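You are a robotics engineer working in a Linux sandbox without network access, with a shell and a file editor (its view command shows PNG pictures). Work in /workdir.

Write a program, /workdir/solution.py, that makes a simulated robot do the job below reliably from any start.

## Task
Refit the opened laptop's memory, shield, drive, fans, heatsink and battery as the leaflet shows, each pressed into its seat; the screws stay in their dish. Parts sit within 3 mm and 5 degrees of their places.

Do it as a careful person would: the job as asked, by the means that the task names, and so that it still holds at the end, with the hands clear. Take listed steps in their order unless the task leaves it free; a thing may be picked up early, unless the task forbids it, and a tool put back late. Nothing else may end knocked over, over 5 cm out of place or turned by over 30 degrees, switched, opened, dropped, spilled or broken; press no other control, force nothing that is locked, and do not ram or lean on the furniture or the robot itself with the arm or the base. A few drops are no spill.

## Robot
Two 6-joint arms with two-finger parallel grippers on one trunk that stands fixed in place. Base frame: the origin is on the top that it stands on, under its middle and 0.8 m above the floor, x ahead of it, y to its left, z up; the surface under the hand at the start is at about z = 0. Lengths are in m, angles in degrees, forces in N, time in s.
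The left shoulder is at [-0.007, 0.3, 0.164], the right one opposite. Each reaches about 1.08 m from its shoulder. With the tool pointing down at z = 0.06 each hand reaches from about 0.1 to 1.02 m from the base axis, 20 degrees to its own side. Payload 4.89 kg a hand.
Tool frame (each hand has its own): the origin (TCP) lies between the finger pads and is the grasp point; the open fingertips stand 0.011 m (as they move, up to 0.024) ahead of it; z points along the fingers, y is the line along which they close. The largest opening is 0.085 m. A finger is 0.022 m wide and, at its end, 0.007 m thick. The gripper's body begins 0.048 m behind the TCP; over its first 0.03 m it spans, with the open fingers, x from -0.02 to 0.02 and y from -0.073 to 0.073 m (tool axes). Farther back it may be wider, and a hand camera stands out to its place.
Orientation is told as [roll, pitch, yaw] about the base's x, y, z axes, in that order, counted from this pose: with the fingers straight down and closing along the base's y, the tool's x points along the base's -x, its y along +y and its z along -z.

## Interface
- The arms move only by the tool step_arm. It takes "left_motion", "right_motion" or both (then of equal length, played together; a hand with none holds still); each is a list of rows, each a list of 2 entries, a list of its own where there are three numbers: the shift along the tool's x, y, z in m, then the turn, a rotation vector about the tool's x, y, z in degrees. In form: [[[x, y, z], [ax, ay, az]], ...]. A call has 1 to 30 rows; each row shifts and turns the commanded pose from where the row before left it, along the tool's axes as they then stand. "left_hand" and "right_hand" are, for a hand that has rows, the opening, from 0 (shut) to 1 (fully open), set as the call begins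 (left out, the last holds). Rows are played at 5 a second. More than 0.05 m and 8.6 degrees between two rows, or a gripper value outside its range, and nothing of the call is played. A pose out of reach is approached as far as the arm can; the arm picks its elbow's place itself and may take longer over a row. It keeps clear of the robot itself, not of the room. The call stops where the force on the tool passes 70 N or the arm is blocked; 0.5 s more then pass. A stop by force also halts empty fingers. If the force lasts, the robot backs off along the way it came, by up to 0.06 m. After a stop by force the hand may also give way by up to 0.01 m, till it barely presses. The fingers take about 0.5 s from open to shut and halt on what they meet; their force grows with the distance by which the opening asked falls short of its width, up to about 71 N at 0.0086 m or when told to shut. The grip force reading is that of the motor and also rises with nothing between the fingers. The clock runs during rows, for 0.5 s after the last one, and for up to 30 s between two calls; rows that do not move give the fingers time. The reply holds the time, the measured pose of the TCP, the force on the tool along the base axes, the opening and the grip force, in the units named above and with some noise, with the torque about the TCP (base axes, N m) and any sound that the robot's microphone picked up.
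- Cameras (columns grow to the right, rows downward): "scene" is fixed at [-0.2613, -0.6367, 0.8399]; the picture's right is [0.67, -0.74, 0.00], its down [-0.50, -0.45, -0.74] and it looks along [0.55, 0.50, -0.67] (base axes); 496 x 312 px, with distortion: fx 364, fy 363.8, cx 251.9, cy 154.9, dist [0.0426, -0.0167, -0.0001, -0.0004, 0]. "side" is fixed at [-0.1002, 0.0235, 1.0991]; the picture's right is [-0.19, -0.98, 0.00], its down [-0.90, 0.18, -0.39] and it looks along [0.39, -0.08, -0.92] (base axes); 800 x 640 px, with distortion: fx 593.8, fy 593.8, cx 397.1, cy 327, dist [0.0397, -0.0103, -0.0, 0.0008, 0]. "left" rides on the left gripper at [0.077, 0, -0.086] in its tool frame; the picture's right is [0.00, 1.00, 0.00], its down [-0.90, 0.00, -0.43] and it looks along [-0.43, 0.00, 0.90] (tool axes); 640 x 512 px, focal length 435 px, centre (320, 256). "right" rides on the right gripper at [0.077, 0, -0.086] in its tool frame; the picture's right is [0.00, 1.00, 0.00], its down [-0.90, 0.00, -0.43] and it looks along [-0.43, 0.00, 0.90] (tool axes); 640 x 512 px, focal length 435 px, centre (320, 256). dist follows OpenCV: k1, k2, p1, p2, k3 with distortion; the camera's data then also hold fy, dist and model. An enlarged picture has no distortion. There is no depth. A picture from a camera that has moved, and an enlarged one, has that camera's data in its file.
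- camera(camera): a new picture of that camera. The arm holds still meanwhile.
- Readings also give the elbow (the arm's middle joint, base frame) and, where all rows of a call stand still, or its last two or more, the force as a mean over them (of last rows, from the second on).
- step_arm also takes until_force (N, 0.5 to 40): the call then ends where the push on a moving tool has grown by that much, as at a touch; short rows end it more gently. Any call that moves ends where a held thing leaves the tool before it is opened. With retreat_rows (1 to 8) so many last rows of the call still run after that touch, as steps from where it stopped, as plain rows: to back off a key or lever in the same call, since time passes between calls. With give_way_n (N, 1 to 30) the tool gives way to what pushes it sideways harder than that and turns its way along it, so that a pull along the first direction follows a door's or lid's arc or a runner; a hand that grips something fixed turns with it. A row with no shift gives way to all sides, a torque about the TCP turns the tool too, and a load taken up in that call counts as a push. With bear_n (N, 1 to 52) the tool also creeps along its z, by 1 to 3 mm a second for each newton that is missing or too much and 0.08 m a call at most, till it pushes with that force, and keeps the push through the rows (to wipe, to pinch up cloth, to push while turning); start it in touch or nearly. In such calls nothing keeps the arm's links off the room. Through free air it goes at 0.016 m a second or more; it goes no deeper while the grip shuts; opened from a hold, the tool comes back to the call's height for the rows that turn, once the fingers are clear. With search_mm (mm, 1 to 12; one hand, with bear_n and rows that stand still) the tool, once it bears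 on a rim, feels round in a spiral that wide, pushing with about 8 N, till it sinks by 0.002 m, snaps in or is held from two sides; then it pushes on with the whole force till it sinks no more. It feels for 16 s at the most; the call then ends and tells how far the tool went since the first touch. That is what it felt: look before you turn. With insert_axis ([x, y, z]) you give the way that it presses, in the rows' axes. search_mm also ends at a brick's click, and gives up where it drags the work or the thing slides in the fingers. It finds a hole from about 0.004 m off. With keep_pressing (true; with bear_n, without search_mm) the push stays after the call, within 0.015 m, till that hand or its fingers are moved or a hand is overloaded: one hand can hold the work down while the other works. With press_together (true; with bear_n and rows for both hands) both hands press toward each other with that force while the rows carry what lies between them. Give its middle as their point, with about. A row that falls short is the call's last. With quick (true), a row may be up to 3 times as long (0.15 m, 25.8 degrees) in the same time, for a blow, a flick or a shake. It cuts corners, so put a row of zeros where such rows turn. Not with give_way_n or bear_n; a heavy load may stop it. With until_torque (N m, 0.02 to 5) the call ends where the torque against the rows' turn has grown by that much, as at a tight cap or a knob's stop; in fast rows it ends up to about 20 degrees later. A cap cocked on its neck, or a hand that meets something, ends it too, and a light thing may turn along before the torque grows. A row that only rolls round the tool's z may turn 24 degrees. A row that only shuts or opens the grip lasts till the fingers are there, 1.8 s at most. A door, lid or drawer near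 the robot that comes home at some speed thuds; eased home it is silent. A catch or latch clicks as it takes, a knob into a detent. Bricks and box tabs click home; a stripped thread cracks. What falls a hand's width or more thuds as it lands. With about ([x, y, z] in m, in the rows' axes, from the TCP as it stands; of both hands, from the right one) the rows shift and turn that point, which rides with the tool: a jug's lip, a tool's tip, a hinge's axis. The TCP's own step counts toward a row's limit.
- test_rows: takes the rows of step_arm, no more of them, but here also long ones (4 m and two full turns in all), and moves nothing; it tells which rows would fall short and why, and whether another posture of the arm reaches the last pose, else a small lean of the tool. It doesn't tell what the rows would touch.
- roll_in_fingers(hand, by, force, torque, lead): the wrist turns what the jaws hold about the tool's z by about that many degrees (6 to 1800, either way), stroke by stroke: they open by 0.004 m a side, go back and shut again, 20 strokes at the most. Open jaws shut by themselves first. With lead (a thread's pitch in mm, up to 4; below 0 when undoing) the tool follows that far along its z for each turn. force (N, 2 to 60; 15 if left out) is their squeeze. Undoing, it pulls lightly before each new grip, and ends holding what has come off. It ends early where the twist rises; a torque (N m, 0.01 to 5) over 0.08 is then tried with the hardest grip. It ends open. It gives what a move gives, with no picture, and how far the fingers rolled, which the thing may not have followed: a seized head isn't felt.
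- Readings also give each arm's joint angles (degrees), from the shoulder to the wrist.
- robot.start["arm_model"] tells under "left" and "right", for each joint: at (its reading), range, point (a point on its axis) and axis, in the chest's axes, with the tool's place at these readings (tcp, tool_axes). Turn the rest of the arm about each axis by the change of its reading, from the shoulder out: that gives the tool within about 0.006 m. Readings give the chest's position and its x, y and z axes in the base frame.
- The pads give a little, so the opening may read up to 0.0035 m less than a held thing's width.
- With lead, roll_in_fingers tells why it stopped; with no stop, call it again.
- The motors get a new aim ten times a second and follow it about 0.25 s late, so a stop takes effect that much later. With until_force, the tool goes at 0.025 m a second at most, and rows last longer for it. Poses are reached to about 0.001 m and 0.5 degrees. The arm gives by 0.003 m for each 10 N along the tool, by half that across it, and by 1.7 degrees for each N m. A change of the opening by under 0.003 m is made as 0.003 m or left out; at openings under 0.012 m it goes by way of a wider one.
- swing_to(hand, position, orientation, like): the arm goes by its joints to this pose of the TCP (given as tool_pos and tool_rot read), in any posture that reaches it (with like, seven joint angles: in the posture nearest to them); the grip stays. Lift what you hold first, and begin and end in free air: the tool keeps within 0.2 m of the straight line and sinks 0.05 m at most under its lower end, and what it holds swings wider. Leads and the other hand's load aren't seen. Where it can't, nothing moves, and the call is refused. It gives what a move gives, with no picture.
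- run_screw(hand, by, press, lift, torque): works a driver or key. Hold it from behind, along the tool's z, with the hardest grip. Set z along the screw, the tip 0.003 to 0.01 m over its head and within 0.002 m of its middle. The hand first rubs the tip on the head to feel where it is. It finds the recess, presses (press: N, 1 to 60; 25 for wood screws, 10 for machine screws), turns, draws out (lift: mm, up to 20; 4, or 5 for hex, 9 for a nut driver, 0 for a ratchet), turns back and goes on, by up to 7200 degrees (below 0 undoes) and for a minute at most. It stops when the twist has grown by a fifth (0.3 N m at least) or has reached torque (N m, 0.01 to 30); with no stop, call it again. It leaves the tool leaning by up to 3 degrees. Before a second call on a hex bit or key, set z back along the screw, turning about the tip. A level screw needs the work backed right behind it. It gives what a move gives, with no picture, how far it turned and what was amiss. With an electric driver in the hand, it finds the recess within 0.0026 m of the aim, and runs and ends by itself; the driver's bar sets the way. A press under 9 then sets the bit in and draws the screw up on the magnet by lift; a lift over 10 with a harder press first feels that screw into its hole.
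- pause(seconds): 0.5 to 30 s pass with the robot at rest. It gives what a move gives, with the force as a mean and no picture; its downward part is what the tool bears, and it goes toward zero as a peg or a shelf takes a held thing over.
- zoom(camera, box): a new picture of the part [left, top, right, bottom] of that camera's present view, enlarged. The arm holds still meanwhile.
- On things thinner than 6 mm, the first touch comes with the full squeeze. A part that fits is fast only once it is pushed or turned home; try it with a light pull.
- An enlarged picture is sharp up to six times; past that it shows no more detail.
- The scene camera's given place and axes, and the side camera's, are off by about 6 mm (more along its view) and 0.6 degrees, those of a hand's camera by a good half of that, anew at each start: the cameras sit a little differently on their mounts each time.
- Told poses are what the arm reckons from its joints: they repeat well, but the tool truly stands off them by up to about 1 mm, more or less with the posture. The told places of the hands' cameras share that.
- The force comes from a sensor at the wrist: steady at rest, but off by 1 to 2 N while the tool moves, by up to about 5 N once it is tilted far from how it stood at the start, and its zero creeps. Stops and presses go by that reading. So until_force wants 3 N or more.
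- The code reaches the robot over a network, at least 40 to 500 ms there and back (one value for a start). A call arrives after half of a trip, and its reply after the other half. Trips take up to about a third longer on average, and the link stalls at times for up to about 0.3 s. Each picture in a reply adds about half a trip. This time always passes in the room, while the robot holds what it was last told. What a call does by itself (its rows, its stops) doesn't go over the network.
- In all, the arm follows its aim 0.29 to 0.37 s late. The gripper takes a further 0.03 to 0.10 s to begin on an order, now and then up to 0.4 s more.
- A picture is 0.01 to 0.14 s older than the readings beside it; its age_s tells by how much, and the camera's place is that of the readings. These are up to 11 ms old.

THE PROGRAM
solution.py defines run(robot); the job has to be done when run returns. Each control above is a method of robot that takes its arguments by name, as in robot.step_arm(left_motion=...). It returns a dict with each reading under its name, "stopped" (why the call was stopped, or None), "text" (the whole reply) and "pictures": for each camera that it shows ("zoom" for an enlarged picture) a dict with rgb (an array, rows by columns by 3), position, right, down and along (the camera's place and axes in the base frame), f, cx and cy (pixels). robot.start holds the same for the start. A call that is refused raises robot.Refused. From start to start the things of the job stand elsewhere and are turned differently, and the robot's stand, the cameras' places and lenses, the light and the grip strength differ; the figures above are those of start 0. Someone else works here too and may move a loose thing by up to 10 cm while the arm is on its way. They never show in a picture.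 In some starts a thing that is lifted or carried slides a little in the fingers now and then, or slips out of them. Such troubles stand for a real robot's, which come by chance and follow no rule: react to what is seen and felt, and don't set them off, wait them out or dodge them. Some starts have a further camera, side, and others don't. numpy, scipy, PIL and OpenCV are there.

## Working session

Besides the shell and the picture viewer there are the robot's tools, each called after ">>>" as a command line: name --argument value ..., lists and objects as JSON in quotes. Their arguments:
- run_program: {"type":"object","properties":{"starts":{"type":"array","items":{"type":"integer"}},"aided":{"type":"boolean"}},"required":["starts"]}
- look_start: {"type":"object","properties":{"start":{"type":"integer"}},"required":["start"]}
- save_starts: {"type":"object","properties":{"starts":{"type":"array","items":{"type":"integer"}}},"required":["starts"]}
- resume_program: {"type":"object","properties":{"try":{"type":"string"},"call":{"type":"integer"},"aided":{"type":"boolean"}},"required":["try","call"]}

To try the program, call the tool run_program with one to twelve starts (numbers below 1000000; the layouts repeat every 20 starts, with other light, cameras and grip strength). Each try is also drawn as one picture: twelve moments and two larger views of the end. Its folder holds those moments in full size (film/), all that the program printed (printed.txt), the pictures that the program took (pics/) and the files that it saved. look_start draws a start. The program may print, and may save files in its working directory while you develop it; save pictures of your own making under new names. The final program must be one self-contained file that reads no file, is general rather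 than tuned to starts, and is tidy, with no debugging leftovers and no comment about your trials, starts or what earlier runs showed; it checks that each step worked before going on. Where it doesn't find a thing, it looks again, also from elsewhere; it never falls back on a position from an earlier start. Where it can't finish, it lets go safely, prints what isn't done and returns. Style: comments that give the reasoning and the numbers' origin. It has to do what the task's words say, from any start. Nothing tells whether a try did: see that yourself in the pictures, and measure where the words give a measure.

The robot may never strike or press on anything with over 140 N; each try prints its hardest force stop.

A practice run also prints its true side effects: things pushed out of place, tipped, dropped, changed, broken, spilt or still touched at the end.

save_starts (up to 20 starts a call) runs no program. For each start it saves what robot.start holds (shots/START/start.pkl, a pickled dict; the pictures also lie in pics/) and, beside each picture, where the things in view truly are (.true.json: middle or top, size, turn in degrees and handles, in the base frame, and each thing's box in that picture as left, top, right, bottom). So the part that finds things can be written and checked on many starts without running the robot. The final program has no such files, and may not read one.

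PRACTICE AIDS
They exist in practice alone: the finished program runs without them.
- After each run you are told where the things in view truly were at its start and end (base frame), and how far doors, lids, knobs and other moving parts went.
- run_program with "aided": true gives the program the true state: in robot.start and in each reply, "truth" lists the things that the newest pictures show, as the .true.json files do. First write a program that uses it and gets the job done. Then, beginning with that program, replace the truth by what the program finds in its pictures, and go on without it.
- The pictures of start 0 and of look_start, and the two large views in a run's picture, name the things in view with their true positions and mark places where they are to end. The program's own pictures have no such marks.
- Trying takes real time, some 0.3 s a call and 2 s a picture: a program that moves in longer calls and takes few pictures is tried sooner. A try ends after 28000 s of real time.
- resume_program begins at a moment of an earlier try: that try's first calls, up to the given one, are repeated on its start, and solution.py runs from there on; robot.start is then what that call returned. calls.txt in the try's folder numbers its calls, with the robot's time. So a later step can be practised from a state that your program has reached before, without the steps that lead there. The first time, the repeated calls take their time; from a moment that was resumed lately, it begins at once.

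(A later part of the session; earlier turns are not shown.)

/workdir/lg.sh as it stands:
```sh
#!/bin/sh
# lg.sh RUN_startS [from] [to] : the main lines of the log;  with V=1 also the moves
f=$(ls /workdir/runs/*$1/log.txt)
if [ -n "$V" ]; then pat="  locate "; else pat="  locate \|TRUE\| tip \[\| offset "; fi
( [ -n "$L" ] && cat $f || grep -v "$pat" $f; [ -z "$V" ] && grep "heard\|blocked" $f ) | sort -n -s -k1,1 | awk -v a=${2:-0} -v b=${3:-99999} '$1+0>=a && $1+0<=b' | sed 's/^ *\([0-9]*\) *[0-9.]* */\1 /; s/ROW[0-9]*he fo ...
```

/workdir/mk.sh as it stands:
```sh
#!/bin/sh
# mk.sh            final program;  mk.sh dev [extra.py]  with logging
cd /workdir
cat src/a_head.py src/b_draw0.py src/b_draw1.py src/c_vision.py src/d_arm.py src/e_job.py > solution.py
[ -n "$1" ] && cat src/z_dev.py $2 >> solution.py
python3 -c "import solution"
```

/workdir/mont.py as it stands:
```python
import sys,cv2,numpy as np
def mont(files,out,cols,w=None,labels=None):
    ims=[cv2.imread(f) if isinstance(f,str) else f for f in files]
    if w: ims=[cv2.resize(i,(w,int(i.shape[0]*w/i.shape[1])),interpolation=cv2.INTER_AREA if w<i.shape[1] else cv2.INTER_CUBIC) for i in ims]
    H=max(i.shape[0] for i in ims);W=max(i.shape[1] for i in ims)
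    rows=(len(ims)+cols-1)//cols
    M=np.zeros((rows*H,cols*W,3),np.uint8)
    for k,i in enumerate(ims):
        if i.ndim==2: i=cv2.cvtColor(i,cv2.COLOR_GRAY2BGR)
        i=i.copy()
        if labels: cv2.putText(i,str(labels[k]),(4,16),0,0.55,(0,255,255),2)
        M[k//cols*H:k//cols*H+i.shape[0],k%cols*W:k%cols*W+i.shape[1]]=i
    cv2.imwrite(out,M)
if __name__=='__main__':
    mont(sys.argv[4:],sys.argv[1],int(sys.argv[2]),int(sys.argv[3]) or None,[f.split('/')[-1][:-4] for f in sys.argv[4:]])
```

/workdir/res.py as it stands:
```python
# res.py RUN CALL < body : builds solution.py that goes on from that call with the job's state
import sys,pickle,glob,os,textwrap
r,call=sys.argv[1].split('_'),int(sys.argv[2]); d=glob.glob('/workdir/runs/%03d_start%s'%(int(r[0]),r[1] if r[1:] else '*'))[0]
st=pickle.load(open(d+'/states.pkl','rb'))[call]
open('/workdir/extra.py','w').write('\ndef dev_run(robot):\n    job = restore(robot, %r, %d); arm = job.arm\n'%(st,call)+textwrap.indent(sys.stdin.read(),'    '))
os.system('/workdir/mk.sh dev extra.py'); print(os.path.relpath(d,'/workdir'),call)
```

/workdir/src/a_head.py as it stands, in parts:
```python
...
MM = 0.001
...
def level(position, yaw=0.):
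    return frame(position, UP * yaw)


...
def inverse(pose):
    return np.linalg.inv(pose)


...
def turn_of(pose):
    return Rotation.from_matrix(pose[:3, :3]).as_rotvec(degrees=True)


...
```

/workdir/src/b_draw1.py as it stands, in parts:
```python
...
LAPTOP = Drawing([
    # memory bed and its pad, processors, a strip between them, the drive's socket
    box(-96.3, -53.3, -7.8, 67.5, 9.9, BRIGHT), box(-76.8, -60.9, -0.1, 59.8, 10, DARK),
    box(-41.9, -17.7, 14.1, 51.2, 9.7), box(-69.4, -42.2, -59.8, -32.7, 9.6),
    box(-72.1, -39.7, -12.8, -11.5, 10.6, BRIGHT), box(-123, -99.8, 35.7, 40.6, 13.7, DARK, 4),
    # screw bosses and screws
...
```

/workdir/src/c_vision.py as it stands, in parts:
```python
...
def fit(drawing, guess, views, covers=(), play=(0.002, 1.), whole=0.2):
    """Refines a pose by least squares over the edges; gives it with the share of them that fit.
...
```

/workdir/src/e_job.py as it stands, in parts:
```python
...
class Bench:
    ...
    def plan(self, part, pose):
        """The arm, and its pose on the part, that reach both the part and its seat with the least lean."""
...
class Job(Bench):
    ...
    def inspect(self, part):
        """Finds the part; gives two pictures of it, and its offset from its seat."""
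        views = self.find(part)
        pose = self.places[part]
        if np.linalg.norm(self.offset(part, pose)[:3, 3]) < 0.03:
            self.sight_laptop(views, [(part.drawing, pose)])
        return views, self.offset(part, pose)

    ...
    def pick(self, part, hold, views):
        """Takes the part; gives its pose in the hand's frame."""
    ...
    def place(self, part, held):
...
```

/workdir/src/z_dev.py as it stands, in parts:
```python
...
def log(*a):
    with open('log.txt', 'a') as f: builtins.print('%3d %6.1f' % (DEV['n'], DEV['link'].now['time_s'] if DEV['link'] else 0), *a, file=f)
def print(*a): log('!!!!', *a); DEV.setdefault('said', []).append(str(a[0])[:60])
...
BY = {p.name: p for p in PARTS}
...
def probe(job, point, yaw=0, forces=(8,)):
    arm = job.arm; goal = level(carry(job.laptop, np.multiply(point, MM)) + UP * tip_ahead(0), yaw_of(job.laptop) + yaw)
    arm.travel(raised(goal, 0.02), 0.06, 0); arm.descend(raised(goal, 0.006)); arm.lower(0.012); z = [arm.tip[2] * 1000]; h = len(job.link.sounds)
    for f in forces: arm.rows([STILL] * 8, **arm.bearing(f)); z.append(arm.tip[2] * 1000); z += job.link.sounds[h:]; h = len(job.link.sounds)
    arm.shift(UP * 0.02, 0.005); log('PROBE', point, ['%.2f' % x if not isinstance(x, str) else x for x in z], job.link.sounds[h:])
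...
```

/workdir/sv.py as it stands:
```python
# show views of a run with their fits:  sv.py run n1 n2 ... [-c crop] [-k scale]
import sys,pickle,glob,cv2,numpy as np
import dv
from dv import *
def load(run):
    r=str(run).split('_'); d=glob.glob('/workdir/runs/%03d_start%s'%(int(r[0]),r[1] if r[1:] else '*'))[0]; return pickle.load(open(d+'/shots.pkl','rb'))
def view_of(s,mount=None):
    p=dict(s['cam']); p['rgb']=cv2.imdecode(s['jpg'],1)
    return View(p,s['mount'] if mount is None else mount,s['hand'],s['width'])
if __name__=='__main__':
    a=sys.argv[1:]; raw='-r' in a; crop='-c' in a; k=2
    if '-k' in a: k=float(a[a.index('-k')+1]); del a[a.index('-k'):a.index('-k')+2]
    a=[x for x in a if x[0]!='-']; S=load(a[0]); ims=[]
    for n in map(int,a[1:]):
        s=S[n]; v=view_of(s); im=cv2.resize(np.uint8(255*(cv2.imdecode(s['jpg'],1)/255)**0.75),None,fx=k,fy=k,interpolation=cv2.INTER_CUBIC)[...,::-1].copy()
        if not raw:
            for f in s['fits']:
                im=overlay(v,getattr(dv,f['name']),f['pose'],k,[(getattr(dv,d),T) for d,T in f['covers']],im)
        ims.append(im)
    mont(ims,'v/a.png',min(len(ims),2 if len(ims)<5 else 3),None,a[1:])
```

>>> resume_program --try "runs/035_start12" --call 188

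```text
start 12: the program ran to its end; ended at 682 s after 181 calls; force stops 0; side effects: none; picture: runs/038_start12/film.png
truly, at the start (base frame, m): memory module middle [0.281, 0.48, 0.016], turned -89.0 degrees; memory shield middle [0.216, 0.479, 0.013], turned -89.0 degrees; teal ssd middle [0.251, 0.385, 0.016], turned 1.0 degrees; brown cooling fan middle [0.233, 0.677, 0.018], turned -89.0 degrees; black cooling fan middle [0.239, 0.586, 0.018], turned -89.0 degrees; heatsink middle [0.387, 0.543, 0.016], turned -89.0 degrees; laptop battery middle [0.524, -0.08, 0.005], turned -90.0 degrees; keyboard connector latch middle [0.365, 0.036, 0.012], turned to -0.0 degrees (shut 0.0, open 90.0); touchpad connector latch middle [0.364, 0.074, 0.012], turned to -0.0 degrees (shut 0.0, open 90.0); keyboard ribbon cable middle [0.388, 0.036, 0.009], turned to -0.0 degrees (shut 0.0, open 50.0); touchpad ribbon cable middle [0.388, 0.073, 0.009], turned to -0.0 degrees (shut 0.0, open 50.0); backlight ribbon cable middle [0.376, 0.011, 0.01], turned to -0.0 degrees (shut 0.0, open 50.0); sensor ribbon cable middle [0.377, 0.0, 0.01], turned to -0.0 degrees (shut 0.0, open 50.0); opened laptop middle [0.348, 0.05, 0.012], turned -90.0 degrees; usb board connector latch middle [0.364, -0.029, 0.012], turned to -0.0 degrees (shut 0.0, open 90.0); laptop lid middle [0.349, 0.05, 0.003], turned to -0.0 degrees (shut 0.0, open 135.0)
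truly, at the end (base frame, m): memory module middle [0.277, 0.081, 0.012], turned -89.0 degrees; memory shield middle [0.274, 0.081, 0.012], turned -90.0 degrees; teal ssd middle [0.239, 0.047, 0.012], turned -90.0 degrees; brown cooling fan middle [0.291, 0.392, 0.018], turned -91.0 degrees; black cooling fan middle [0.241, 0.586, 0.018], turned -89.0 degrees; heatsink middle [0.312, 0.051, 0.013], turned -90.0 degrees; laptop battery middle [0.524, -0.08, 0.005], turned -90.0 degrees; red antenna lead middle [0.412, -0.152, 0.045], turned to 150.0 degrees (shut 0.0, open 150.0); usb board connector latch middle [0.364, -0.029, 0.012], turned to -0.0 degrees (shut 0.0, open 90.0); steel tweezers middle [0.373, -0.187, 0.005], turned -90.0 degrees; tweezers leg middle [0.363, -0.193, 0.004], turned to -0.0 degrees (shut 0.0, open 3.0); usb board ribbon cable middle [0.381, -0.03, 0.009], turned to 0.0 degrees (shut 0.0, open 50.0); sensor connector latch middle [0.365, 0.0, 0.012], turned to -0.0 degrees (shut 0.0, open 90.0); sensor ribbon cable middle [0.377, 0.0, 0.01], turned to -0.0 degrees (shut 0.0, open 50.0); backlight connector latch middle [0.365, 0.011, 0.012], turned to -0.0 degrees (shut 0.0, open 90.0); backlight ribbon cable middle [0.376, 0.011, 0.01], turned to 0.0 degrees (shut 0.0, open 50.0)
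truly, parts that move: keyboard connector latch turns from 0 (shut) to 90 (open) degrees: -0 at the start, -0 to -0 on the way, -0 at the end; touchpad connector latch turns from 0 (shut) to 90 (open) degrees: -0 at the start, -0 to -0 on the way, -0 at the end; keyboard ribbon cable turns from 0 (shut) to 50 (open) degrees: -0 at the start, -0 to -0 on the way, -0 at the end; touchpad ribbon cable turns from 0 (shut) to 50 (open) degrees: -0 at the start, -0 to -0 on the way, -0 at the end; backlight ribbon cable turns from 0 (shut) to 50 (open) degrees: -0 at the start, -0 to -0 on the way, 0 at the end; sensor ribbon cable turns from 0 (shut) to 50 (open) degrees: -0 at the start, -0 to -0 on the way, -0 at the end; usb board connector latch turns from 0 (shut) to 90 (open) degrees: -0 at the start, -0 to -0 on the way, -0 at the end; laptop lid turns from 0 (shut) to 135 (open) degrees: -0 at the start, -0 to -0 on the way, -0 at the end
real 471 s; 0 troubles;  3 seated
```

```bash
cd /workdir && V=1 ./lg.sh 038_start12 | awk '/WAY/{w=1} /INSPECT/{w=0;print;next} w||/heard|PROBE|bear|!!/{print}' | sed 's/held.*//; s/ w 0.0[0-9]* [0-9.]*//' | cut -c1-120
```

```text
192 INSPECT brown fan left (-88.83 510.20 5.90 | -0.36 -0.16 1.02)
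215 WAY (0, -1)
216 left {'until_force': 3} tip [328.55 164.29 11.4 ] [1.0, -0.2, 1.1] F [-1.0, 0.7, 0.4] ['touch']
217 offset brown fan (0.42 -2.56 1.74 | 0.12 -0.28 0.03) 
218 WAY (0, 1)
219 left {'until_force': 3} tip [329.05 169.09 11. ] [1.0, -0.2, 1.0] F [-1.9, -0.4, 0.0] 
220 offset brown fan (0.93 2.56 1.31 | 0.11 -0.27 0.05) 
222 WAY (1, 0)
223 left {'until_force': 3} tip [328.95 166.39 11.5 ] [1.0, -0.2, 1.0] F [-0.9, 1.3, 0.6] ['touch']
224 offset brown fan (0.58 -0.19 1.73 | 0.16 -0.05 0.15) 
224 WAY (-1, 0)
225 left {'until_force': 3} tip [325.75 165.19 11.3 ] [1.0, -0.2, 1.0] F [-0.6, 0.7, 0.4] 
226 offset brown fan (-2.60 -1.22 1.66 | 0.25 -0.07 0.19) 
230 left {} tip [280.9 441.99 51.99] [0.3, 0.0, 1.5] F [-0.6, 0.4, 0.0] ['stopped in row 15 (lef the 
231 left dn tip [280.9 441.82 38.49] [0.4, 0.0, 1.5] F [-0.6, 0.3, 0.6] 
232 left {'left_hand': 0.815} tip [280.9 441.81 39.59] [0.4, 0.0, 1.5] F [-0.5, 0.2, 0.5] 
237 INSPECT black fan left (-86.38 643.23 6.85 | -0.50 0.23 1.19)
265 WAY (0, -1)
266 left {'until_force': 3} tip [327.22 -65.73 12.28] [0.7, 6.1, 0.8] F [-0.8, 0.3, -0.3] 
267 offset black fan (0.50 -3.78 1.73 | -0.06 -0.36 -0.07) 
268 WAY (0, 1)
269 left {'until_force': 3} tip [326.72 -61.33 11.88] [0.7, 6.1, 0.8] F [-1.0, -0.4, 0.4] ['touch']
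270 offset black fan (0.05 0.20 1.38 | -0.06 -0.30 0.01) 
270 WAY (1, 0)
271 left {'until_force': 3} tip [328.52 -61.43 11.48] [0.7, 6.1, 0.8] F [-1.6, -0.4, 0.7] ['touch']
272 offset black fan (1.73 -0.00 1.11 | 0.02 -0.64 0.01) 
273 WAY (-1, 0)
274 left {'until_force': 3} tip [324.96 -61.83 12.08] [0.7, 5.9, 0.8] F [0.2, -0.6, -0.2] ['touch']
275 offset black fan (-0.96 -0.33 1.68 | -0.01 -1.68 0.49) 
284 left dn tip [242.27 581.54 17.29] [0.1, 6.2, -0.3] F [-0.6, -0.8, 1.9] ['touch']
285 left {'left_hand': 0.872} tip [242.42 581.56 18.69] [0.2, 6.2, -0.3] F [-0.9, -0.7, 0.8] 
291 INSPECT heatsink left (74.12 492.57 5.30 | -0.77 0.35 1.15)
314 WAY (0, -1)
315 left {'until_force': 3} tip [267.44 -40.41 12.84] [-0.1, -1.4, 90.7] F [-0.6, 0.3, 1.2] ['touch']
316 offset heatsink (-0.50 -1.60 5.68 | -0.06 0.32 0.26) 
317 WAY (0, 1)
318 left {'until_force': 3} tip [267.24 -39.01 12.74] [-0.1, -1.4, 90.7] F [-0.8, -0.4, 0.8] ['touch']
319 offset heatsink (-0.39 -0.24 5.66 | -0.11 0.31 0.21) 
320 WAY (1, 0)
321 left {'until_force': 3} tip [270.04 -39.81 12.74] [-0.1, -1.4, 90.7] F [-0.6, 0.6, -1.6] ['touch']
322 offset heatsink (2.16 -0.91 5.47 | -0.13 0.34 0.27) 
325 WAY (-1, 0)
326 left {'until_force': 3} tip [264.39 -38.21 12.74] [0.0, -1.4, 91.4] F [-0.5, 0.4, 0.0] 
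327 offset heatsink (-4.22 0.89 5.49 | -0.08 0.43 0.75) 
330 left dn tip [267.59 -39.12 12.74] [0.0, -1.6, 90.9] F [-1.3, 0.6, 0.6] ['touch']
331 offset heatsink (-0.73 -0.18 5.82 | 0.15 0.49 0.41) 
332 left {'left_hand': 0.232} tip [267.49 -39.13 12.96] [0.0, -1.6, 90.9] F [-1.3, 0.5, 0.7] 
338 INSPECT heatsink left (0.17 -0.08 1.32 | 0.40 0.31 0.21)
347 left {'give_way_n': 2, 'bear_n': 25} tip [325.67 50.7 15.13] [-0.4, 0.0, 90.6] F [-1.4, 0.2, 26.6] 
348 left {'give_way_n': 2, 'bear_n': 50} tip [325.67 50.64 14.93] [-0.4, -0.1, 90.6] F [-1.3, 0.2, 49.7] 
354 INSPECT heatsink left (-0.09 0.09 1.36 | 0.42 0.19 0.19)
360 left {'bear_n': 6} tip [331.54 212.34 15.63] [0.1, -0.1, 0.0] F [-1.8, 0.4, 6.3] 
361 PROBE (-20, 161, 14) ['16.53', '15.63'] []
368 left {'bear_n': 6} tip [ 330.58 -108.96 15.63] [0.1, -0.2, 0.0] F [-1.4, 1.6, 6.1] 
369 PROBE (-20, -160, 14) ['16.03', '15.63'] []
```

```bash
cd /workdir && cat > t8.py <<'EOF'
from sv import *
SEAT={'BROWN_FAN':(-15.9,118.1,14.2),'BLACK_FAN':(-17.8,-115.1,14.2),'SHIELD':(-75,29.9,14.4),'DRIVE':(-110.9,-4.4,12.8),'HEATSINK':(-37.9,-1.4,14.2)}
def all_parts(run,pairs,names=SEAT):
    S=load(run)
    for ns in pairs:
        V=[view_of(S[n]) for n in ns]; f=[f for f in S[ns[-1]]['fits'] if f['name']=='LAPTOP'][-1]
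        # each view tied to the laptop
        cov=[(getattr(dv,d),T) for d,T in f['covers']]
        for v in V:
            p=fit(LAPTOP,f['pose'],[v],cov,play=(0.003,0.5),whole=0.08)[0]; v.told=f['pose']@inverse(p)@v.told
        out=[]
        for k in names:
            seat=f['pose']@level(np.multiply(SEAT[k],MM)); p,sh=fit(getattr(dv,k),seat,V,play=(0.002,1.5)); o=inverse(seat)@p
            out.append('%s %5.2f %5.2f %5.2f|%4.1f %4.1f %4.1f'%(k[:3],*o[:3,3]*1000,*turn_of(o)))
        print(run,ns[-1],'  '.join(out))
if __name__=='__main__':
    all_parts('35_12',[(309,311),(322,324),(359,361),(371,373),(407,409),(420,422),(472,474),(488,490),(519,521),(531,533),(558,560)])
    all_parts('36',[(400,402)])
EOF
python3 t8.py
```

```text
35_12 311 BRO -0.15  0.54  0.44| 0.7  0.1  0.4  BLA  0.04 -0.29  0.25|-0.8 -0.1 -0.0  SHI  0.55 -0.25  2.27|-0.5  0.6 -0.3  DRI -0.69 -0.06  0.50| 0.0 -0.0  1.6  HEA -0.02 -0.58  2.06| 0.8 -0.2  0.0
35_12 324 BRO -0.14  0.58 -0.23| 0.2  0.1  0.2  BLA  0.03 -0.29  0.38|-0.9 -0.0  0.0  SHI  0.55 -0.24  2.26|-0.5  0.7 -0.4  DRI -0.75 -0.03  0.40| 0.0 -0.1  1.6  HEA -0.18 -0.89  2.19| 0.8 -0.2  0.1
35_12 361 BRO -0.19  0.48  0.17| 0.7  0.1  0.0  BLA  0.05 -0.30  0.09|-0.7 -0.0 -0.2  SHI  0.55 -0.28  2.45|-0.5  0.7 -0.3  DRI -0.70 -0.06  0.48| 0.0 -0.1  1.6  HEA -0.05 -0.65  2.11| 0.8 -0.2 -0.1
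35_12 373 BRO -0.16  0.48 -0.11| 0.2  0.1  0.0  BLA  0.03 -0.29  0.20|-1.0 -0.1 -0.2  SHI  0.60 -0.25  2.51|-0.6  0.8 -0.3  DRI -0.80 -0.01  0.43| 0.0 -0.1  1.6  HEA -0.04 -0.91  2.21| 0.8 -0.3 -0.1
35_12 409 BRO -0.06  0.24 -0.46|-0.2  0.0 -0.3  BLA  0.07 -0.33  0.18|-1.1 -0.1 -0.2  SHI  0.59 -0.27  2.42|-0.5  0.7 -0.3  DRI -1.59  0.05 -0.13|-0.0 -0.4  0.0  HEA  0.49 -2.28  2.29| 1.3  1.8 -0.7
35_12 422 BRO -0.10  0.31 -0.36|-0.1  0.0 -0.5  BLA  0.05 -0.31  0.18|-0.9 -0.2 -0.3  SHI  0.56 -0.27  2.36|-0.5  0.7 -0.3  DRI -0.77 -0.04  0.51|-0.0 -0.1  1.7  HEA  0.30 -1.08  2.89|-0.3 -0.8 -0.7
35_12 474 BRO -0.39  0.11  0.13| 0.6  0.1 -1.0  BLA  0.04 -0.32  0.04|-0.8 -0.1 -0.2  SHI  0.56 -0.25  2.31|-0.4  0.7 -0.4  DRI -0.74 -0.04  0.53| 0.0 -0.0  1.6  HEA  0.00 -0.69  1.79| 0.7 -0.1 -0.0
35_12 490 BRO -0.05  0.49 -0.22| 0.3  0.0 -0.4  BLA -0.08 -0.31  0.23|-0.9  0.0 -0.4  SHI  0.57 -0.26  2.31|-0.5  0.7 -0.4  DRI -0.78 -0.03  0.31| 0.0 -0.1  1.6  HEA -0.21 -0.83  2.21| 0.8 -0.1 -0.1
35_12 521 BRO -0.07  0.38  0.16| 0.6  0.1 -0.4  BLA -0.12 -0.34  0.10|-0.8 -0.1 -0.5  SHI  0.59 -0.26  2.61|-0.6  0.7 -0.3  DRI -0.82 -0.03  0.32|-0.0 -0.1  1.7  HEA  0.34 -0.66  2.19| 0.8 -0.3 -0.5
35_12 533 BRO -0.06  0.41 -0.16| 0.2  0.1 -0.5  BLA -0.22 -0.40  0.23|-0.9  0.0 -0.7  SHI  0.56 -0.26  2.38|-0.5  0.7 -0.4  DRI -0.77 -0.03  0.48| 0.0 -0.1  1.6  HEA  0.27 -0.85  2.21| 0.8 -0.2 -0.5
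35_12 560 BRO -0.06  0.36 -0.07| 0.2  0.1 -0.3  BLA  0.02 -0.29  0.41|-0.8  0.0 -1.0  SHI  0.57 -0.29  2.49|-0.6  0.7 -0.3  DRI -0.84 -0.04  0.36|-0.0 -0.1  1.7  HEA -0.16 -0.92  2.21| 0.8  0.0 -0.2
36 402 BRO -0.19  0.49 -0.36| 0.0  0.1  0.0  BLA -0.06 -0.30  0.18|-0.8 -0.1 -0.0  SHI  0.57 -0.26  2.37|-0.6  0.7 -0.3  DRI -0.74 -0.05  0.38| 0.0 -0.1  1.6  HEA -0.02 -1.11  2.41|-0.1 -0.5 -0.2
```

```bash
cd /workdir && python3 - <<'EOF'
import json,glob,collections
K=collections.Counter(); N=set()
for f in glob.glob('shots/*/pics/*.true.json'):
    d=json.load(open(f))
    for t in (d if isinstance(d,list) else d.get('things',[])):
        K.update(t.keys()); N.add(t['name'])
print(K); print(sorted(N)); print(type(d), list(d)[:5] if isinstance(d,dict) else '')
EOF
ls runs/*/ | grep -i "leaf\|ref" | head; ls pics | head -20
```

```text
Counter({'name': 1280, 'centre': 1280, 'size': 824, 'yaw': 824, 'tilt': 824, 'foot_top_z': 824, 'box': 757, 'moves': 452, 'axis': 452, 'now': 452, 'shut_open': 452, 'pivot': 432, 'handles': 392, 'corners': 4, 'top_z': 4})
['audio board connector latch', 'audio board ribbon cable', 'backlight connector latch', 'backlight ribbon cable', 'bit magnetiser', 'black cooling fan', 'black ssd', 'blue memory module', 'brown cooling fan', 'drive tester', 'drive tester cord', 'drive tester plug', 'heatsink', 'keyboard connector latch', 'keyboard ribbon cable', 'laptop battery', 'laptop leaflet', 'laptop lid', 'laptop parts rest', 'left fan wheel', 'memory module', 'memory shield', 'nylon spudger', 'opened laptop', 'red antenna lead', 'red screwdriver', 'right fan wheel', 'sensor connector latch', 'sensor ribbon cable', 'steel tweezers', 'teal ssd', 'test button', 'touchpad connector latch', 'touchpad ribbon cable', 'tweezers leg', 'usb board connector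 latch', 'usb board ribbon cable', 'white antenna lead']
<class 'dict'> ['time_s', 'things']
x_leaf.png
x_leaf0.png
x_leaf1.png
x_leaf2.png
x_leaf3.png
x_leaf.png
x_leafA0.png
x_leafA1.png
x_leafA2.png
x_leafA3.png
```

View /workdir/start0/pics/000_side.png

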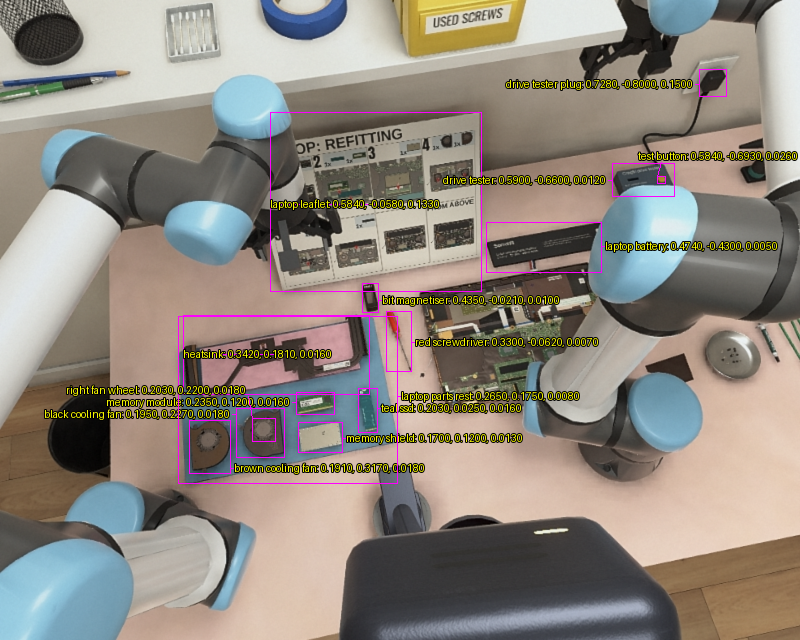

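```bash
cd /workdir && ls -la pics runs/*/x_leaf* 2>/dev/null | head -30; python3 - <<'EOF'
import cv2,glob
from mont import mont
F=sorted(glob.glob('/workdir/pics/x_leafA*.png')+glob.glob('/workdir/runs/*/x_leafA*.png'))[:4]
print(F,[cv2.imread(f).shape for f in F]); mont([cv2.imread(f) for f in F],'v/a.png',2)
EOF
```

```text
-rw-r--r-- 1 agent agent 482350 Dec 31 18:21 runs/003_start4/x_leaf.png
-rw-r--r-- 1 agent agent 442808 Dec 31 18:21 runs/003_start4/x_leaf0.png
-rw-r--r-- 1 agent agent 441073 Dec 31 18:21 runs/003_start4/x_leaf1.png
-rw-r--r-- 1 agent agent 446295 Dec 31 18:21 runs/003_start4/x_leaf2.png
-rw-r--r-- 1 agent agent 461735 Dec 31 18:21 runs/003_start4/x_leaf3.png
-rw-r--r-- 1 agent agent 469902 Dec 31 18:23 runs/004_start4/x_leaf.png
-rw-r--r-- 1 agent agent 478653 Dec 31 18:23 runs/004_start4/x_leafA0.png
-rw-r--r-- 1 agent agent 485759 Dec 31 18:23 runs/004_start4/x_leafA1.png
-rw-r--r-- 1 agent agent 471821 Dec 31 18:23 runs/004_start4/x_leafA2.png
-rw-r--r-- 1 agent agent 474583 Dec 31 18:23 runs/004_start4/x_leafA3.png
-rw-r--r-- 1 agent agent 528776 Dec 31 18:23 runs/004_start4/x_leafB0.png
-rw-r--r-- 1 agent agent 513174 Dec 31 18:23 runs/004_start4/x_leafB1.png
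-rw-r--r-- 1 agent agent 473737 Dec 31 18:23 runs/004_start4/x_leafB2.png
-rw-r--r-- 1 agent agent 480154 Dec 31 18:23 runs/004_start4/x_leafB3.png
-rw-r--r-- 1 agent agent 481340 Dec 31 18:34 runs/007_start4/x_leafclose.png
-rw-r--r-- 1 agent agent 519401 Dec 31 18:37 runs/008_start4/x_leafabove.png

pics:
total 8
drwxr-xr-x 2 agent agent 4096 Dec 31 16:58 .
drwxr-xr-x 8 agent agent 4096 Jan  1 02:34 ..
['/workdir/runs/004_start4/x_leafA0.png', '/workdir/runs/004_start4/x_leafA1.png', '/workdir/runs/004_start4/x_leafA2.png', '/workdir/runs/004_start4/x_leafA3.png'] [(512, 640, 3), (512, 640, 3), (512, 640, 3), (512, 640, 3)]
```

View /workdir/v/a.png

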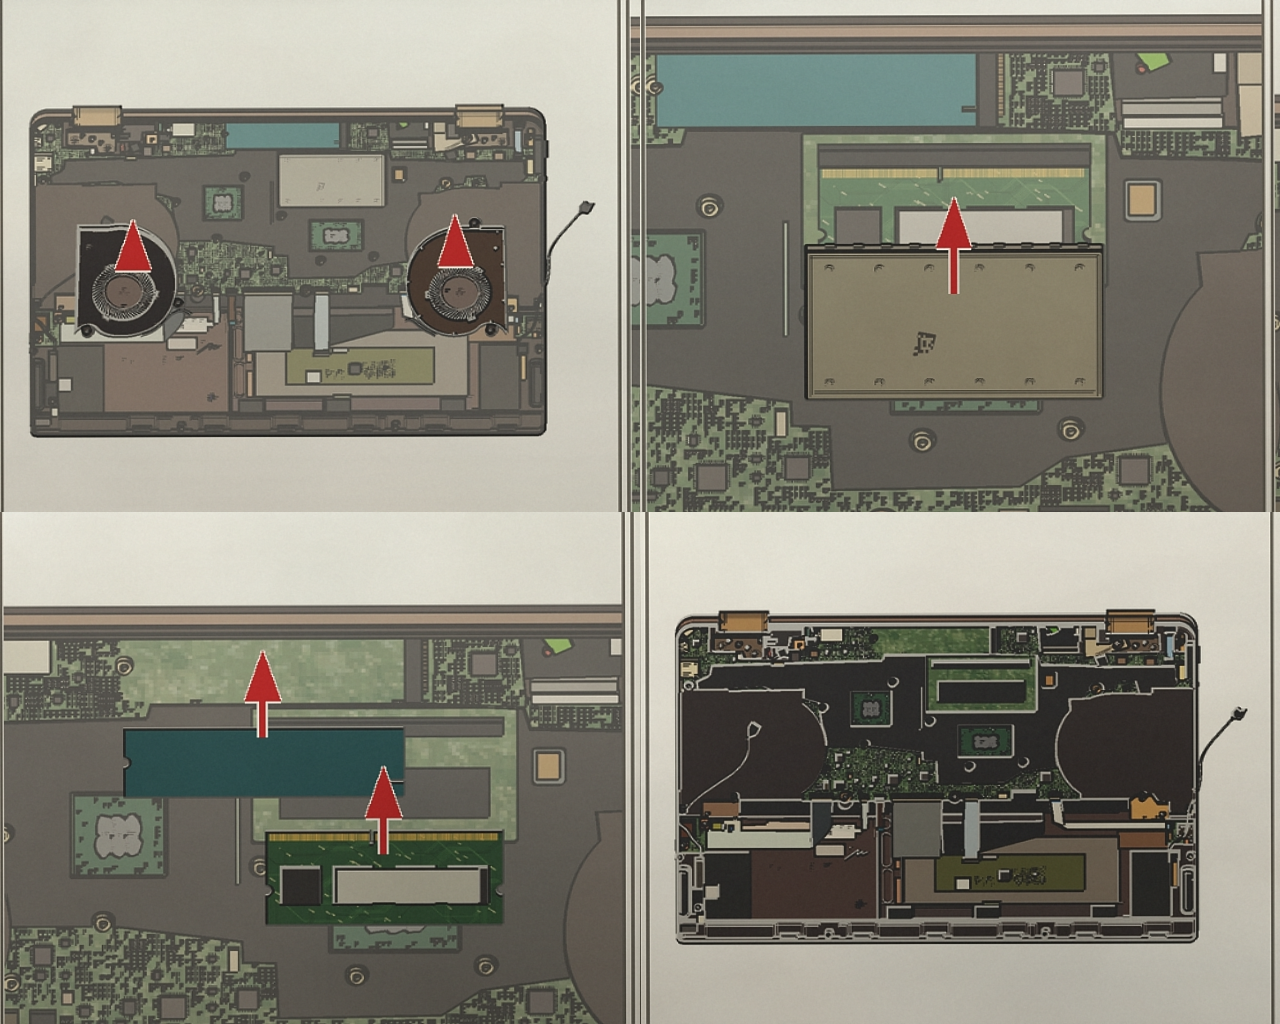

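```bash
cd /workdir && python3 - <<'EOF'
import cv2,glob
from mont import mont
F=['runs/004_start4/x_leafB%d.png'%i for i in range(4)]+['runs/007_start4/x_leafclose.png','runs/008_start4/x_leafabove.png']
mont([cv2.imread(f) for f in F],'v/a.png',3)
EOF
```

```text
(no output)
```

View /workdir/v/a.png

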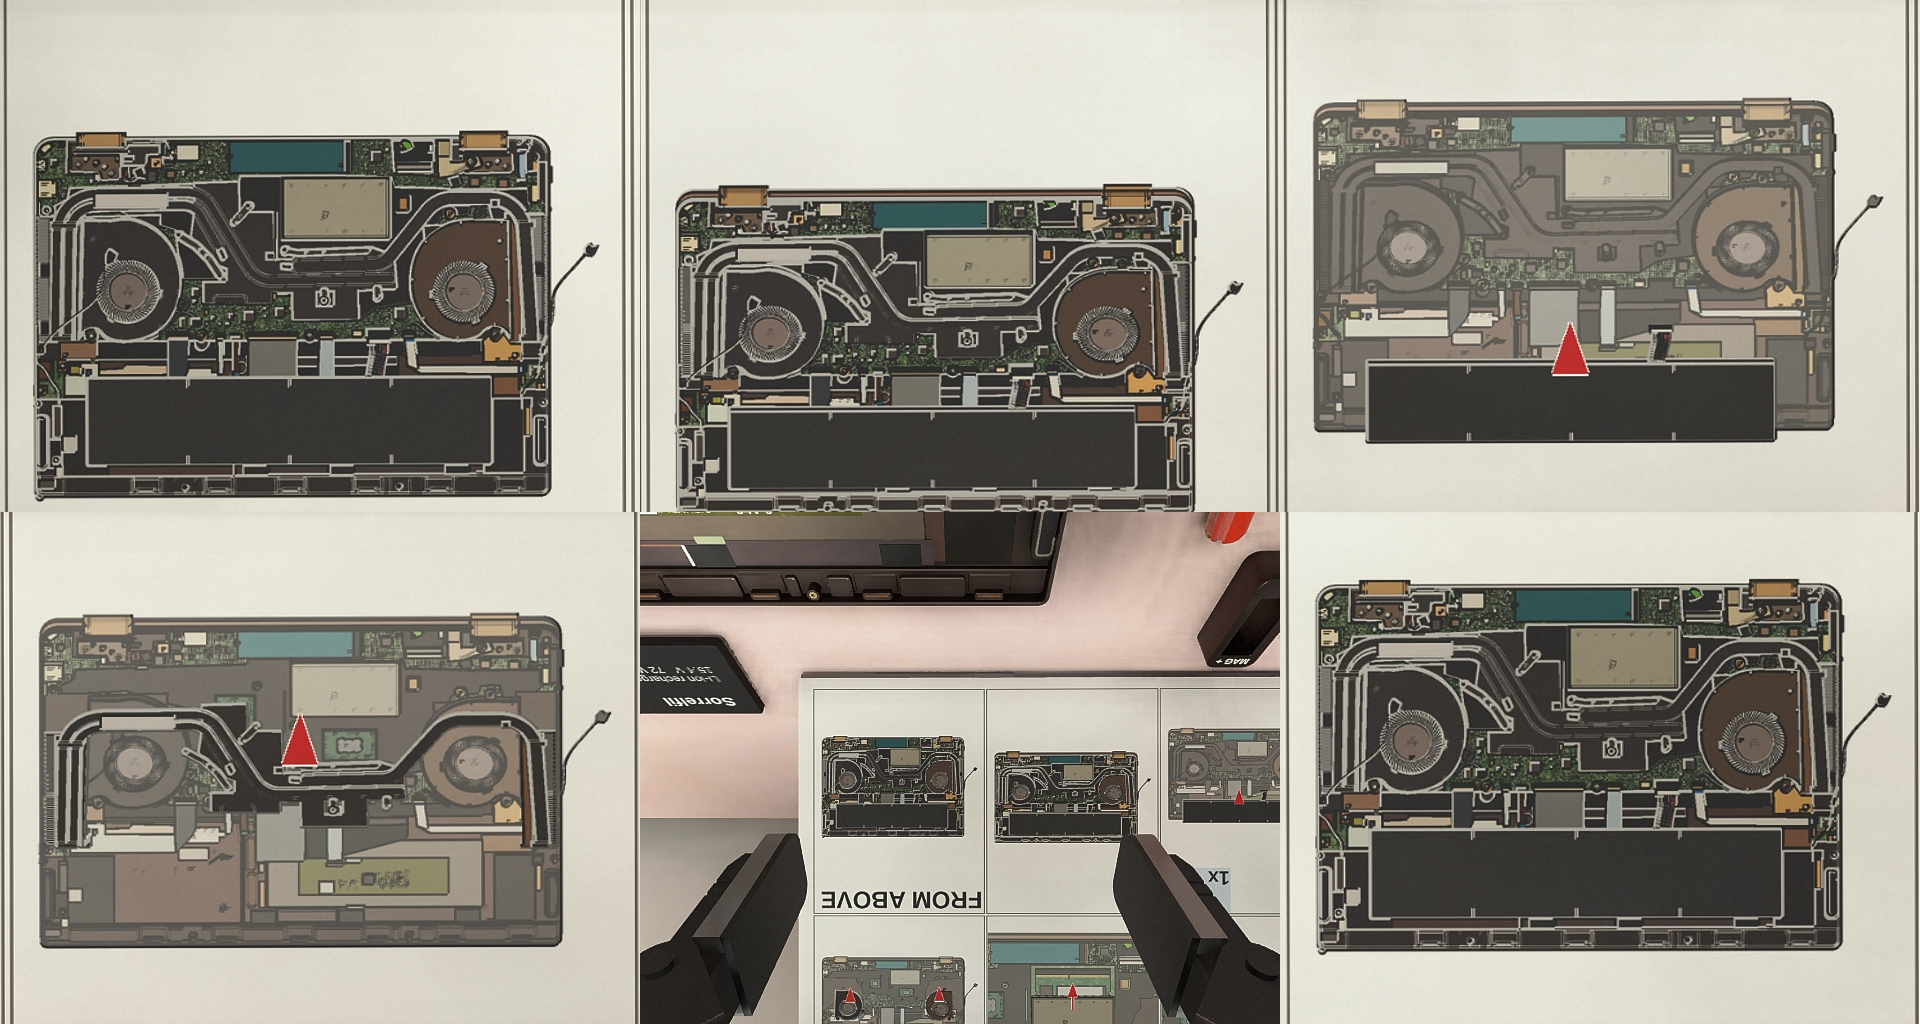

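```bash
cd /workdir && sed -i 's/arm.rows(\[STILL\] \* 8, \*\*arm.bearing(f)); z.append/arm.push(f); z.append/' src/z_dev.py && grep "bear_n" runs/035_start12/log.txt | head -4 | cut -c1-120; python3 res.py 35_12 188 <<'EOF'
part = BY['heatsink']; seat0 = part.seat.copy()
job.places[part] = job.laptop @ part.seat @ level(np.multiply((74.6,492.7,5), MM), 1)
for dx, dy in ((0,-0.9), (-1.2,-0.5), (1.2,-0.5)):
    part.seat = seat0 @ level((dx*MM, dy*MM, 0)); log('PROBE at', dx, dy)
    views, off = job.inspect(part); hold = job.plan(part, job.places[part])[1]
    job.place(part, job.pick(part, hold, views))
    part.seat = seat0; job.inspect(part)
    for pt, yaw, F in [((-36,0,14),90,(10,30,52)),((-30,33,14),90,(30,52)),((-56,-45,14),90,(30,52)),((-20,161,14),0,(10,30)),((-20,-160,14),0,(10,30))]: probe(job,pt,yaw,F)
    if job.link.sounds: break
job.inspect(part)
EOF
```

```text
 55  110.7     left {'bear_n': 25} tip [280.02  80.1   13.73] [0.0, 0.2, 0.8] F [-5.2, 5.4, 26.8] w 0.0 51.4 
 56  113.1     left {'bear_n': 50} tip [279.62  80.4   12.63] [0.0, 0.2, 0.8] F [-10.1, 9.2, 49.7] w 0.0 51.6 ['heard: s
182  345.4     left {'bear_n': 25} tip [276.18  81.04  13.63] [0.1, -0.2, -0.2] F [-4.6, 4.5, 24.4] w 0.0 51.9 ['heard: 
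317  591.1     left {'bear_n': 25} tip [324.06  49.32  15.93] [0.1, -0.3, 90.7] F [-5.7, 4.1, 25.7] w 0.0 51.6 
runs/035_start12 188
```

>>> resume_program --try "runs/035_start12" --call 188

```text
start 12: the program ran to its end; ended at 644 s after 153 calls; force stops 1, the hardest at 70 N; side effects: none; picture: runs/039_start12/film.png
truly, at the start (base frame, m): memory module middle [0.281, 0.48, 0.016], turned -89.0 degrees; memory shield middle [0.216, 0.479, 0.013], turned -89.0 degrees; teal ssd middle [0.251, 0.385, 0.016], turned 1.0 degrees; brown cooling fan middle [0.233, 0.677, 0.018], turned -89.0 degrees; black cooling fan middle [0.239, 0.586, 0.018], turned -89.0 degrees; heatsink middle [0.387, 0.543, 0.016], turned -89.0 degrees; laptop battery middle [0.524, -0.08, 0.005], turned -90.0 degrees; keyboard connector latch middle [0.365, 0.036, 0.012], turned to -0.0 degrees (shut 0.0, open 90.0); touchpad connector latch middle [0.364, 0.074, 0.012], turned to -0.0 degrees (shut 0.0, open 90.0); keyboard ribbon cable middle [0.388, 0.036, 0.009], turned to -0.0 degrees (shut 0.0, open 50.0); touchpad ribbon cable middle [0.388, 0.073, 0.009], turned to -0.0 degrees (shut 0.0, open 50.0); backlight ribbon cable middle [0.376, 0.011, 0.01], turned to -0.0 degrees (shut 0.0, open 50.0); sensor ribbon cable middle [0.377, 0.0, 0.01], turned to -0.0 degrees (shut 0.0, open 50.0); opened laptop middle [0.348, 0.05, 0.012], turned -90.0 degrees; usb board connector latch middle [0.364, -0.029, 0.012], turned to -0.0 degrees (shut 0.0, open 90.0); laptop lid middle [0.349, 0.05, 0.003], turned to -0.0 degrees (shut 0.0, open 135.0)
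truly, at the end (base frame, m): memory shield middle [0.274, 0.081, 0.012], turned -90.0 degrees; teal ssd middle [0.239, 0.046, 0.012], turned -90.0 degrees; brown cooling fan middle [0.233, 0.677, 0.018], turned -89.0 degrees; black cooling fan middle [0.239, 0.586, 0.018], turned -89.0 degrees; heatsink middle [0.312, 0.05, 0.014], turned -90.0 degrees; laptop battery middle [0.524, -0.08, 0.005], turned -90.0 degrees; touchpad connector latch middle [0.364, 0.074, 0.012], turned to -0.0 degrees (shut 0.0, open 90.0); keyboard connector latch middle [0.364, 0.036, 0.012], turned to -0.0 degrees (shut 0.0, open 90.0); touchpad ribbon cable middle [0.388, 0.073, 0.009], turned to -0.0 degrees (shut 0.0, open 50.0); opened laptop middle [0.348, 0.05, 0.012], turned -90.0 degrees; keyboard ribbon cable middle [0.388, 0.036, 0.009], turned to -0.0 degrees (shut 0.0, open 50.0); audio board connector latch middle [0.364, 0.131, 0.012], turned to -0.0 degrees (shut 0.0, open 90.0); laptop lid middle [0.349, 0.05, 0.003], turned to -0.0 degrees (shut 0.0, open 135.0); backlight connector latch middle [0.365, 0.011, 0.012], turned to -0.0 degrees (shut 0.0, open 90.0); audio board ribbon cable middle [0.375, 0.133, 0.01], turned to -0.0 degrees (shut 0.0, open 50.0); backlight ribbon cable middle [0.376, 0.011, 0.01], turned to -0.0 degrees (shut 0.0, open 50.0)
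truly, parts that move: keyboard connector latch turns from 0 (shut) to 90 (open) degrees: -0 at the start, -0 to -0 on the way, -0 at the end; touchpad connector latch turns from 0 (shut) to 90 (open) degrees: -0 at the start, -0 to -0 on the way, -0 at the end; keyboard ribbon cable turns from 0 (shut) to 50 (open) degrees: -0 at the start, -0 to -0 on the way, -0 at the end; touchpad ribbon cable turns from 0 (shut) to 50 (open) degrees: -0 at the start, -0 to -0 on the way, -0 at the end; backlight ribbon cable turns from 0 (shut) to 50 (open) degrees: -0 at the start, -0 to -0 on the way, -0 at the end; sensor ribbon cable turns from 0 (shut) to 50 (open) degrees: -0 at the start, -0 to -0 on the way, -0 at the end; usb board connector latch turns from 0 (shut) to 90 (open) degrees: -0 at the start, -0 to -0 on the way, -0 at the end; laptop lid turns from 0 (shut) to 135 (open) degrees: -0 at the start, -0 to -0 on the way, -0 at the end
real 433 s; 0 troubles; spsp 3 seated
```

```bash
cd /workdir && V=1 ./lg.sh 039_start12 | grep "INSPECT\|heard\|PROBE\|!!\|rror" | cut -c1-130
```

```text
188 PROBE at 0 -0.9
192 INSPECT heatsink left (75.14 493.82 4.11 | -0.75 0.27 1.03)
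223 INSPECT heatsink left (-2.60 -5.59 4.74 | -0.71 0.09 0.38)
231 PROBE (-36, 0, 14) ['19.83', '19.63', '19.33', '19.23'] []
238 PROBE (-30, 33, 14) ['19.13', '18.43', '18.23'] []
245 PROBE (-56, -45, 14) ['20.43', '20.03', '19.93'] []
254 PROBE (-20, 161, 14) ['15.93', '15.33', '14.93'] []
262 PROBE (-20, -160, 14) ['15.53', '15.23', '14.73'] []
262 PROBE at -1.2 -0.5
267 INSPECT heatsink left (-5.19 1.02 1.84 | 0.74 1.26 0.26)
294 INSPECT heatsink left (-0.15 -0.97 1.41 | 0.59 -0.30 -0.21)
302 PROBE (-36, 0, 14) ['16.53', '16.23', '15.13', '14.94'] []
309 left {'give_way_n': 2, 'bear_n': 52} tip [320.63 83.96 15.13] [-0.8, 0.1, 89.8] F [0.0, -0.3, 49.9] w 0.0 51.8 ['heard: snap']
310 left {} tip [316.88 86.53 16.43] [0.3, -0.3, 89.7] F [-0.1, -1.1, 2.3] w 0.0 51.6 ['heard: pop']
310 PROBE (-30, 33, 14) ['16.53', '15.43', '15.13', 'snap'] ['pop']
316 left {'give_way_n': 2, 'bear_n': 52} tip [294.29 6.12 14.63] [-0.7, 0.9, 89.8] F [1.1, 0.6, 49.8] w 0.0 52.0 ['heard: snap']
317 left {} tip [291.5 8.93 16.13] [0.0, 0.4, 89.8] F [1.2, -1.0, 4.0] w 0.0 51.4 ['heard: pop']
317 PROBE (-56, -45, 14) ['16.23', '15.03', '14.63', 'snap'] ['pop']
325 PROBE (-20, 161, 14) ['17.03', '16.63', '15.33'] []
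336 PROBE (-20, -160, 14) ['15.63', '14.23', '14.03'] []
341 INSPECT heatsink left (-0.16 -0.65 1.85 | 0.70 -0.46 -0.31)
```

```bash
cd /workdir && L=1 V=1 ./lg.sh 039_start12 192 220 | sed 's/moved.*//' | cut -c1-135; grep -n "70\b.*N\|passed" runs/039_start12/log.txt | cut -c1-220 | head -3
```

```text
192 locate HEATSINK [190, 192] (387.81 542.52 18.75 | -0.71 0.16 0.99) 0.89 
192 INSPECT heatsink left (75.14 493.82 4.11 | -0.75 0.27 1.03)
192 >> pick heatsink
195 locate HEATSINK [190, 192, 195] (387.81 542.55 18.70 | -0.73 -0.01 0.98) 0.81 
197 left dn tip [345.34 452.74 15.02] [-0.1, -0.1, 91.7] F [-0.8, 0.6, 1.2] w 0.0256 0.0 
198 left {'left_hand': 0.118} tip [345.2 452.6 14.53] [0.0, 0.0, 91.7] F [-1.0, 0.8, 0.7] w 0.0157 41.2 
201 locate HEATSINK [201] (388.16 543.09 52.80 | -0.51 -0.78 1.10) 0.65 
201 >> place heatsink
204 locate HEATSINK [204] (310.99 49.90 53.13 | -0.26 -0.19 -0.21) 0.56 
204 locate LAPTOP [204] (350.60 51.06 -0.16 | 0.01 -0.07 -0.18) 0.92 
204 offset heatsink (-1.65 1.02 39.14 | -0.27 -0.12 -0.03) held (89.18 -45.80 -20.40 | -1.30 0.37 -90.51)
206 left dn tip [267.77 -39.46 18.83] [0.3, -0.8, 90.3] F [-0.6, -0.2, -0.3] w 0.0157 41.3 
210 locate HEATSINK [210] (312.66 48.45 23.68 | -0.34 -0.45 -0.26) 0.61 
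210 locate LAPTOP [210] (350.51 50.98 -0.23 | 0.02 -0.04 -0.13) 0.92 
210 offset heatsink (0.08 -0.31 9.74 | -0.36 -0.40 -0.13) held (88.93 -45.84 -20.52 | -1.49 0.31 -90.55)
211 left dn tip [267.37 -40.56 13.03] [0.3, -0.8, 90.4] F [-1.1, 0.7, -0.4] w 0.0157 41.3 
215 locate HEATSINK [215] (312.57 48.47 16.72 | -0.35 0.07 -0.01) 0.55 
215 locate LAPTOP [215] (350.65 50.96 -0.30 | -0.00 -0.03 -0.12) 0.89 
215 offset heatsink (-0.16 -0.27 2.85 | -0.35 0.10 0.11) held (88.62 -45.78 -20.61 | -1.72 0.40 -90.51)
216 left dn tip [267.73 -40.52 12.34] [1.1, -0.9, 90.5] F [0.3, 0.7, 1.2] w 0.016 41.1 ['touch']
217 left {'left_hand': 0.235} tip [267.23 -40.44 12.44] [1.1, -1.1, 90.5] F [-2.7, 1.7, 4.3] w 0.0195 3.9 ['stopped in row 1 (leftthe f
22:217  408.1     left {'left_hand': 0.235} tip [267.23 -40.44  12.44] [1.1, -1.1, 90.5] F [-2.7, 1.7, 4.3] w 0.0195 3.9 ['stopped in row 1 (leftthe force on the tool passed its']
57:270  510.9   locate HEATSINK [265, 267, 270] (306.35 50.38 16.10 | 0.59 1.30 0.17) 0.61 moved (0.01 0.15 0.12 | -0.09 0.16 -0.01)
```

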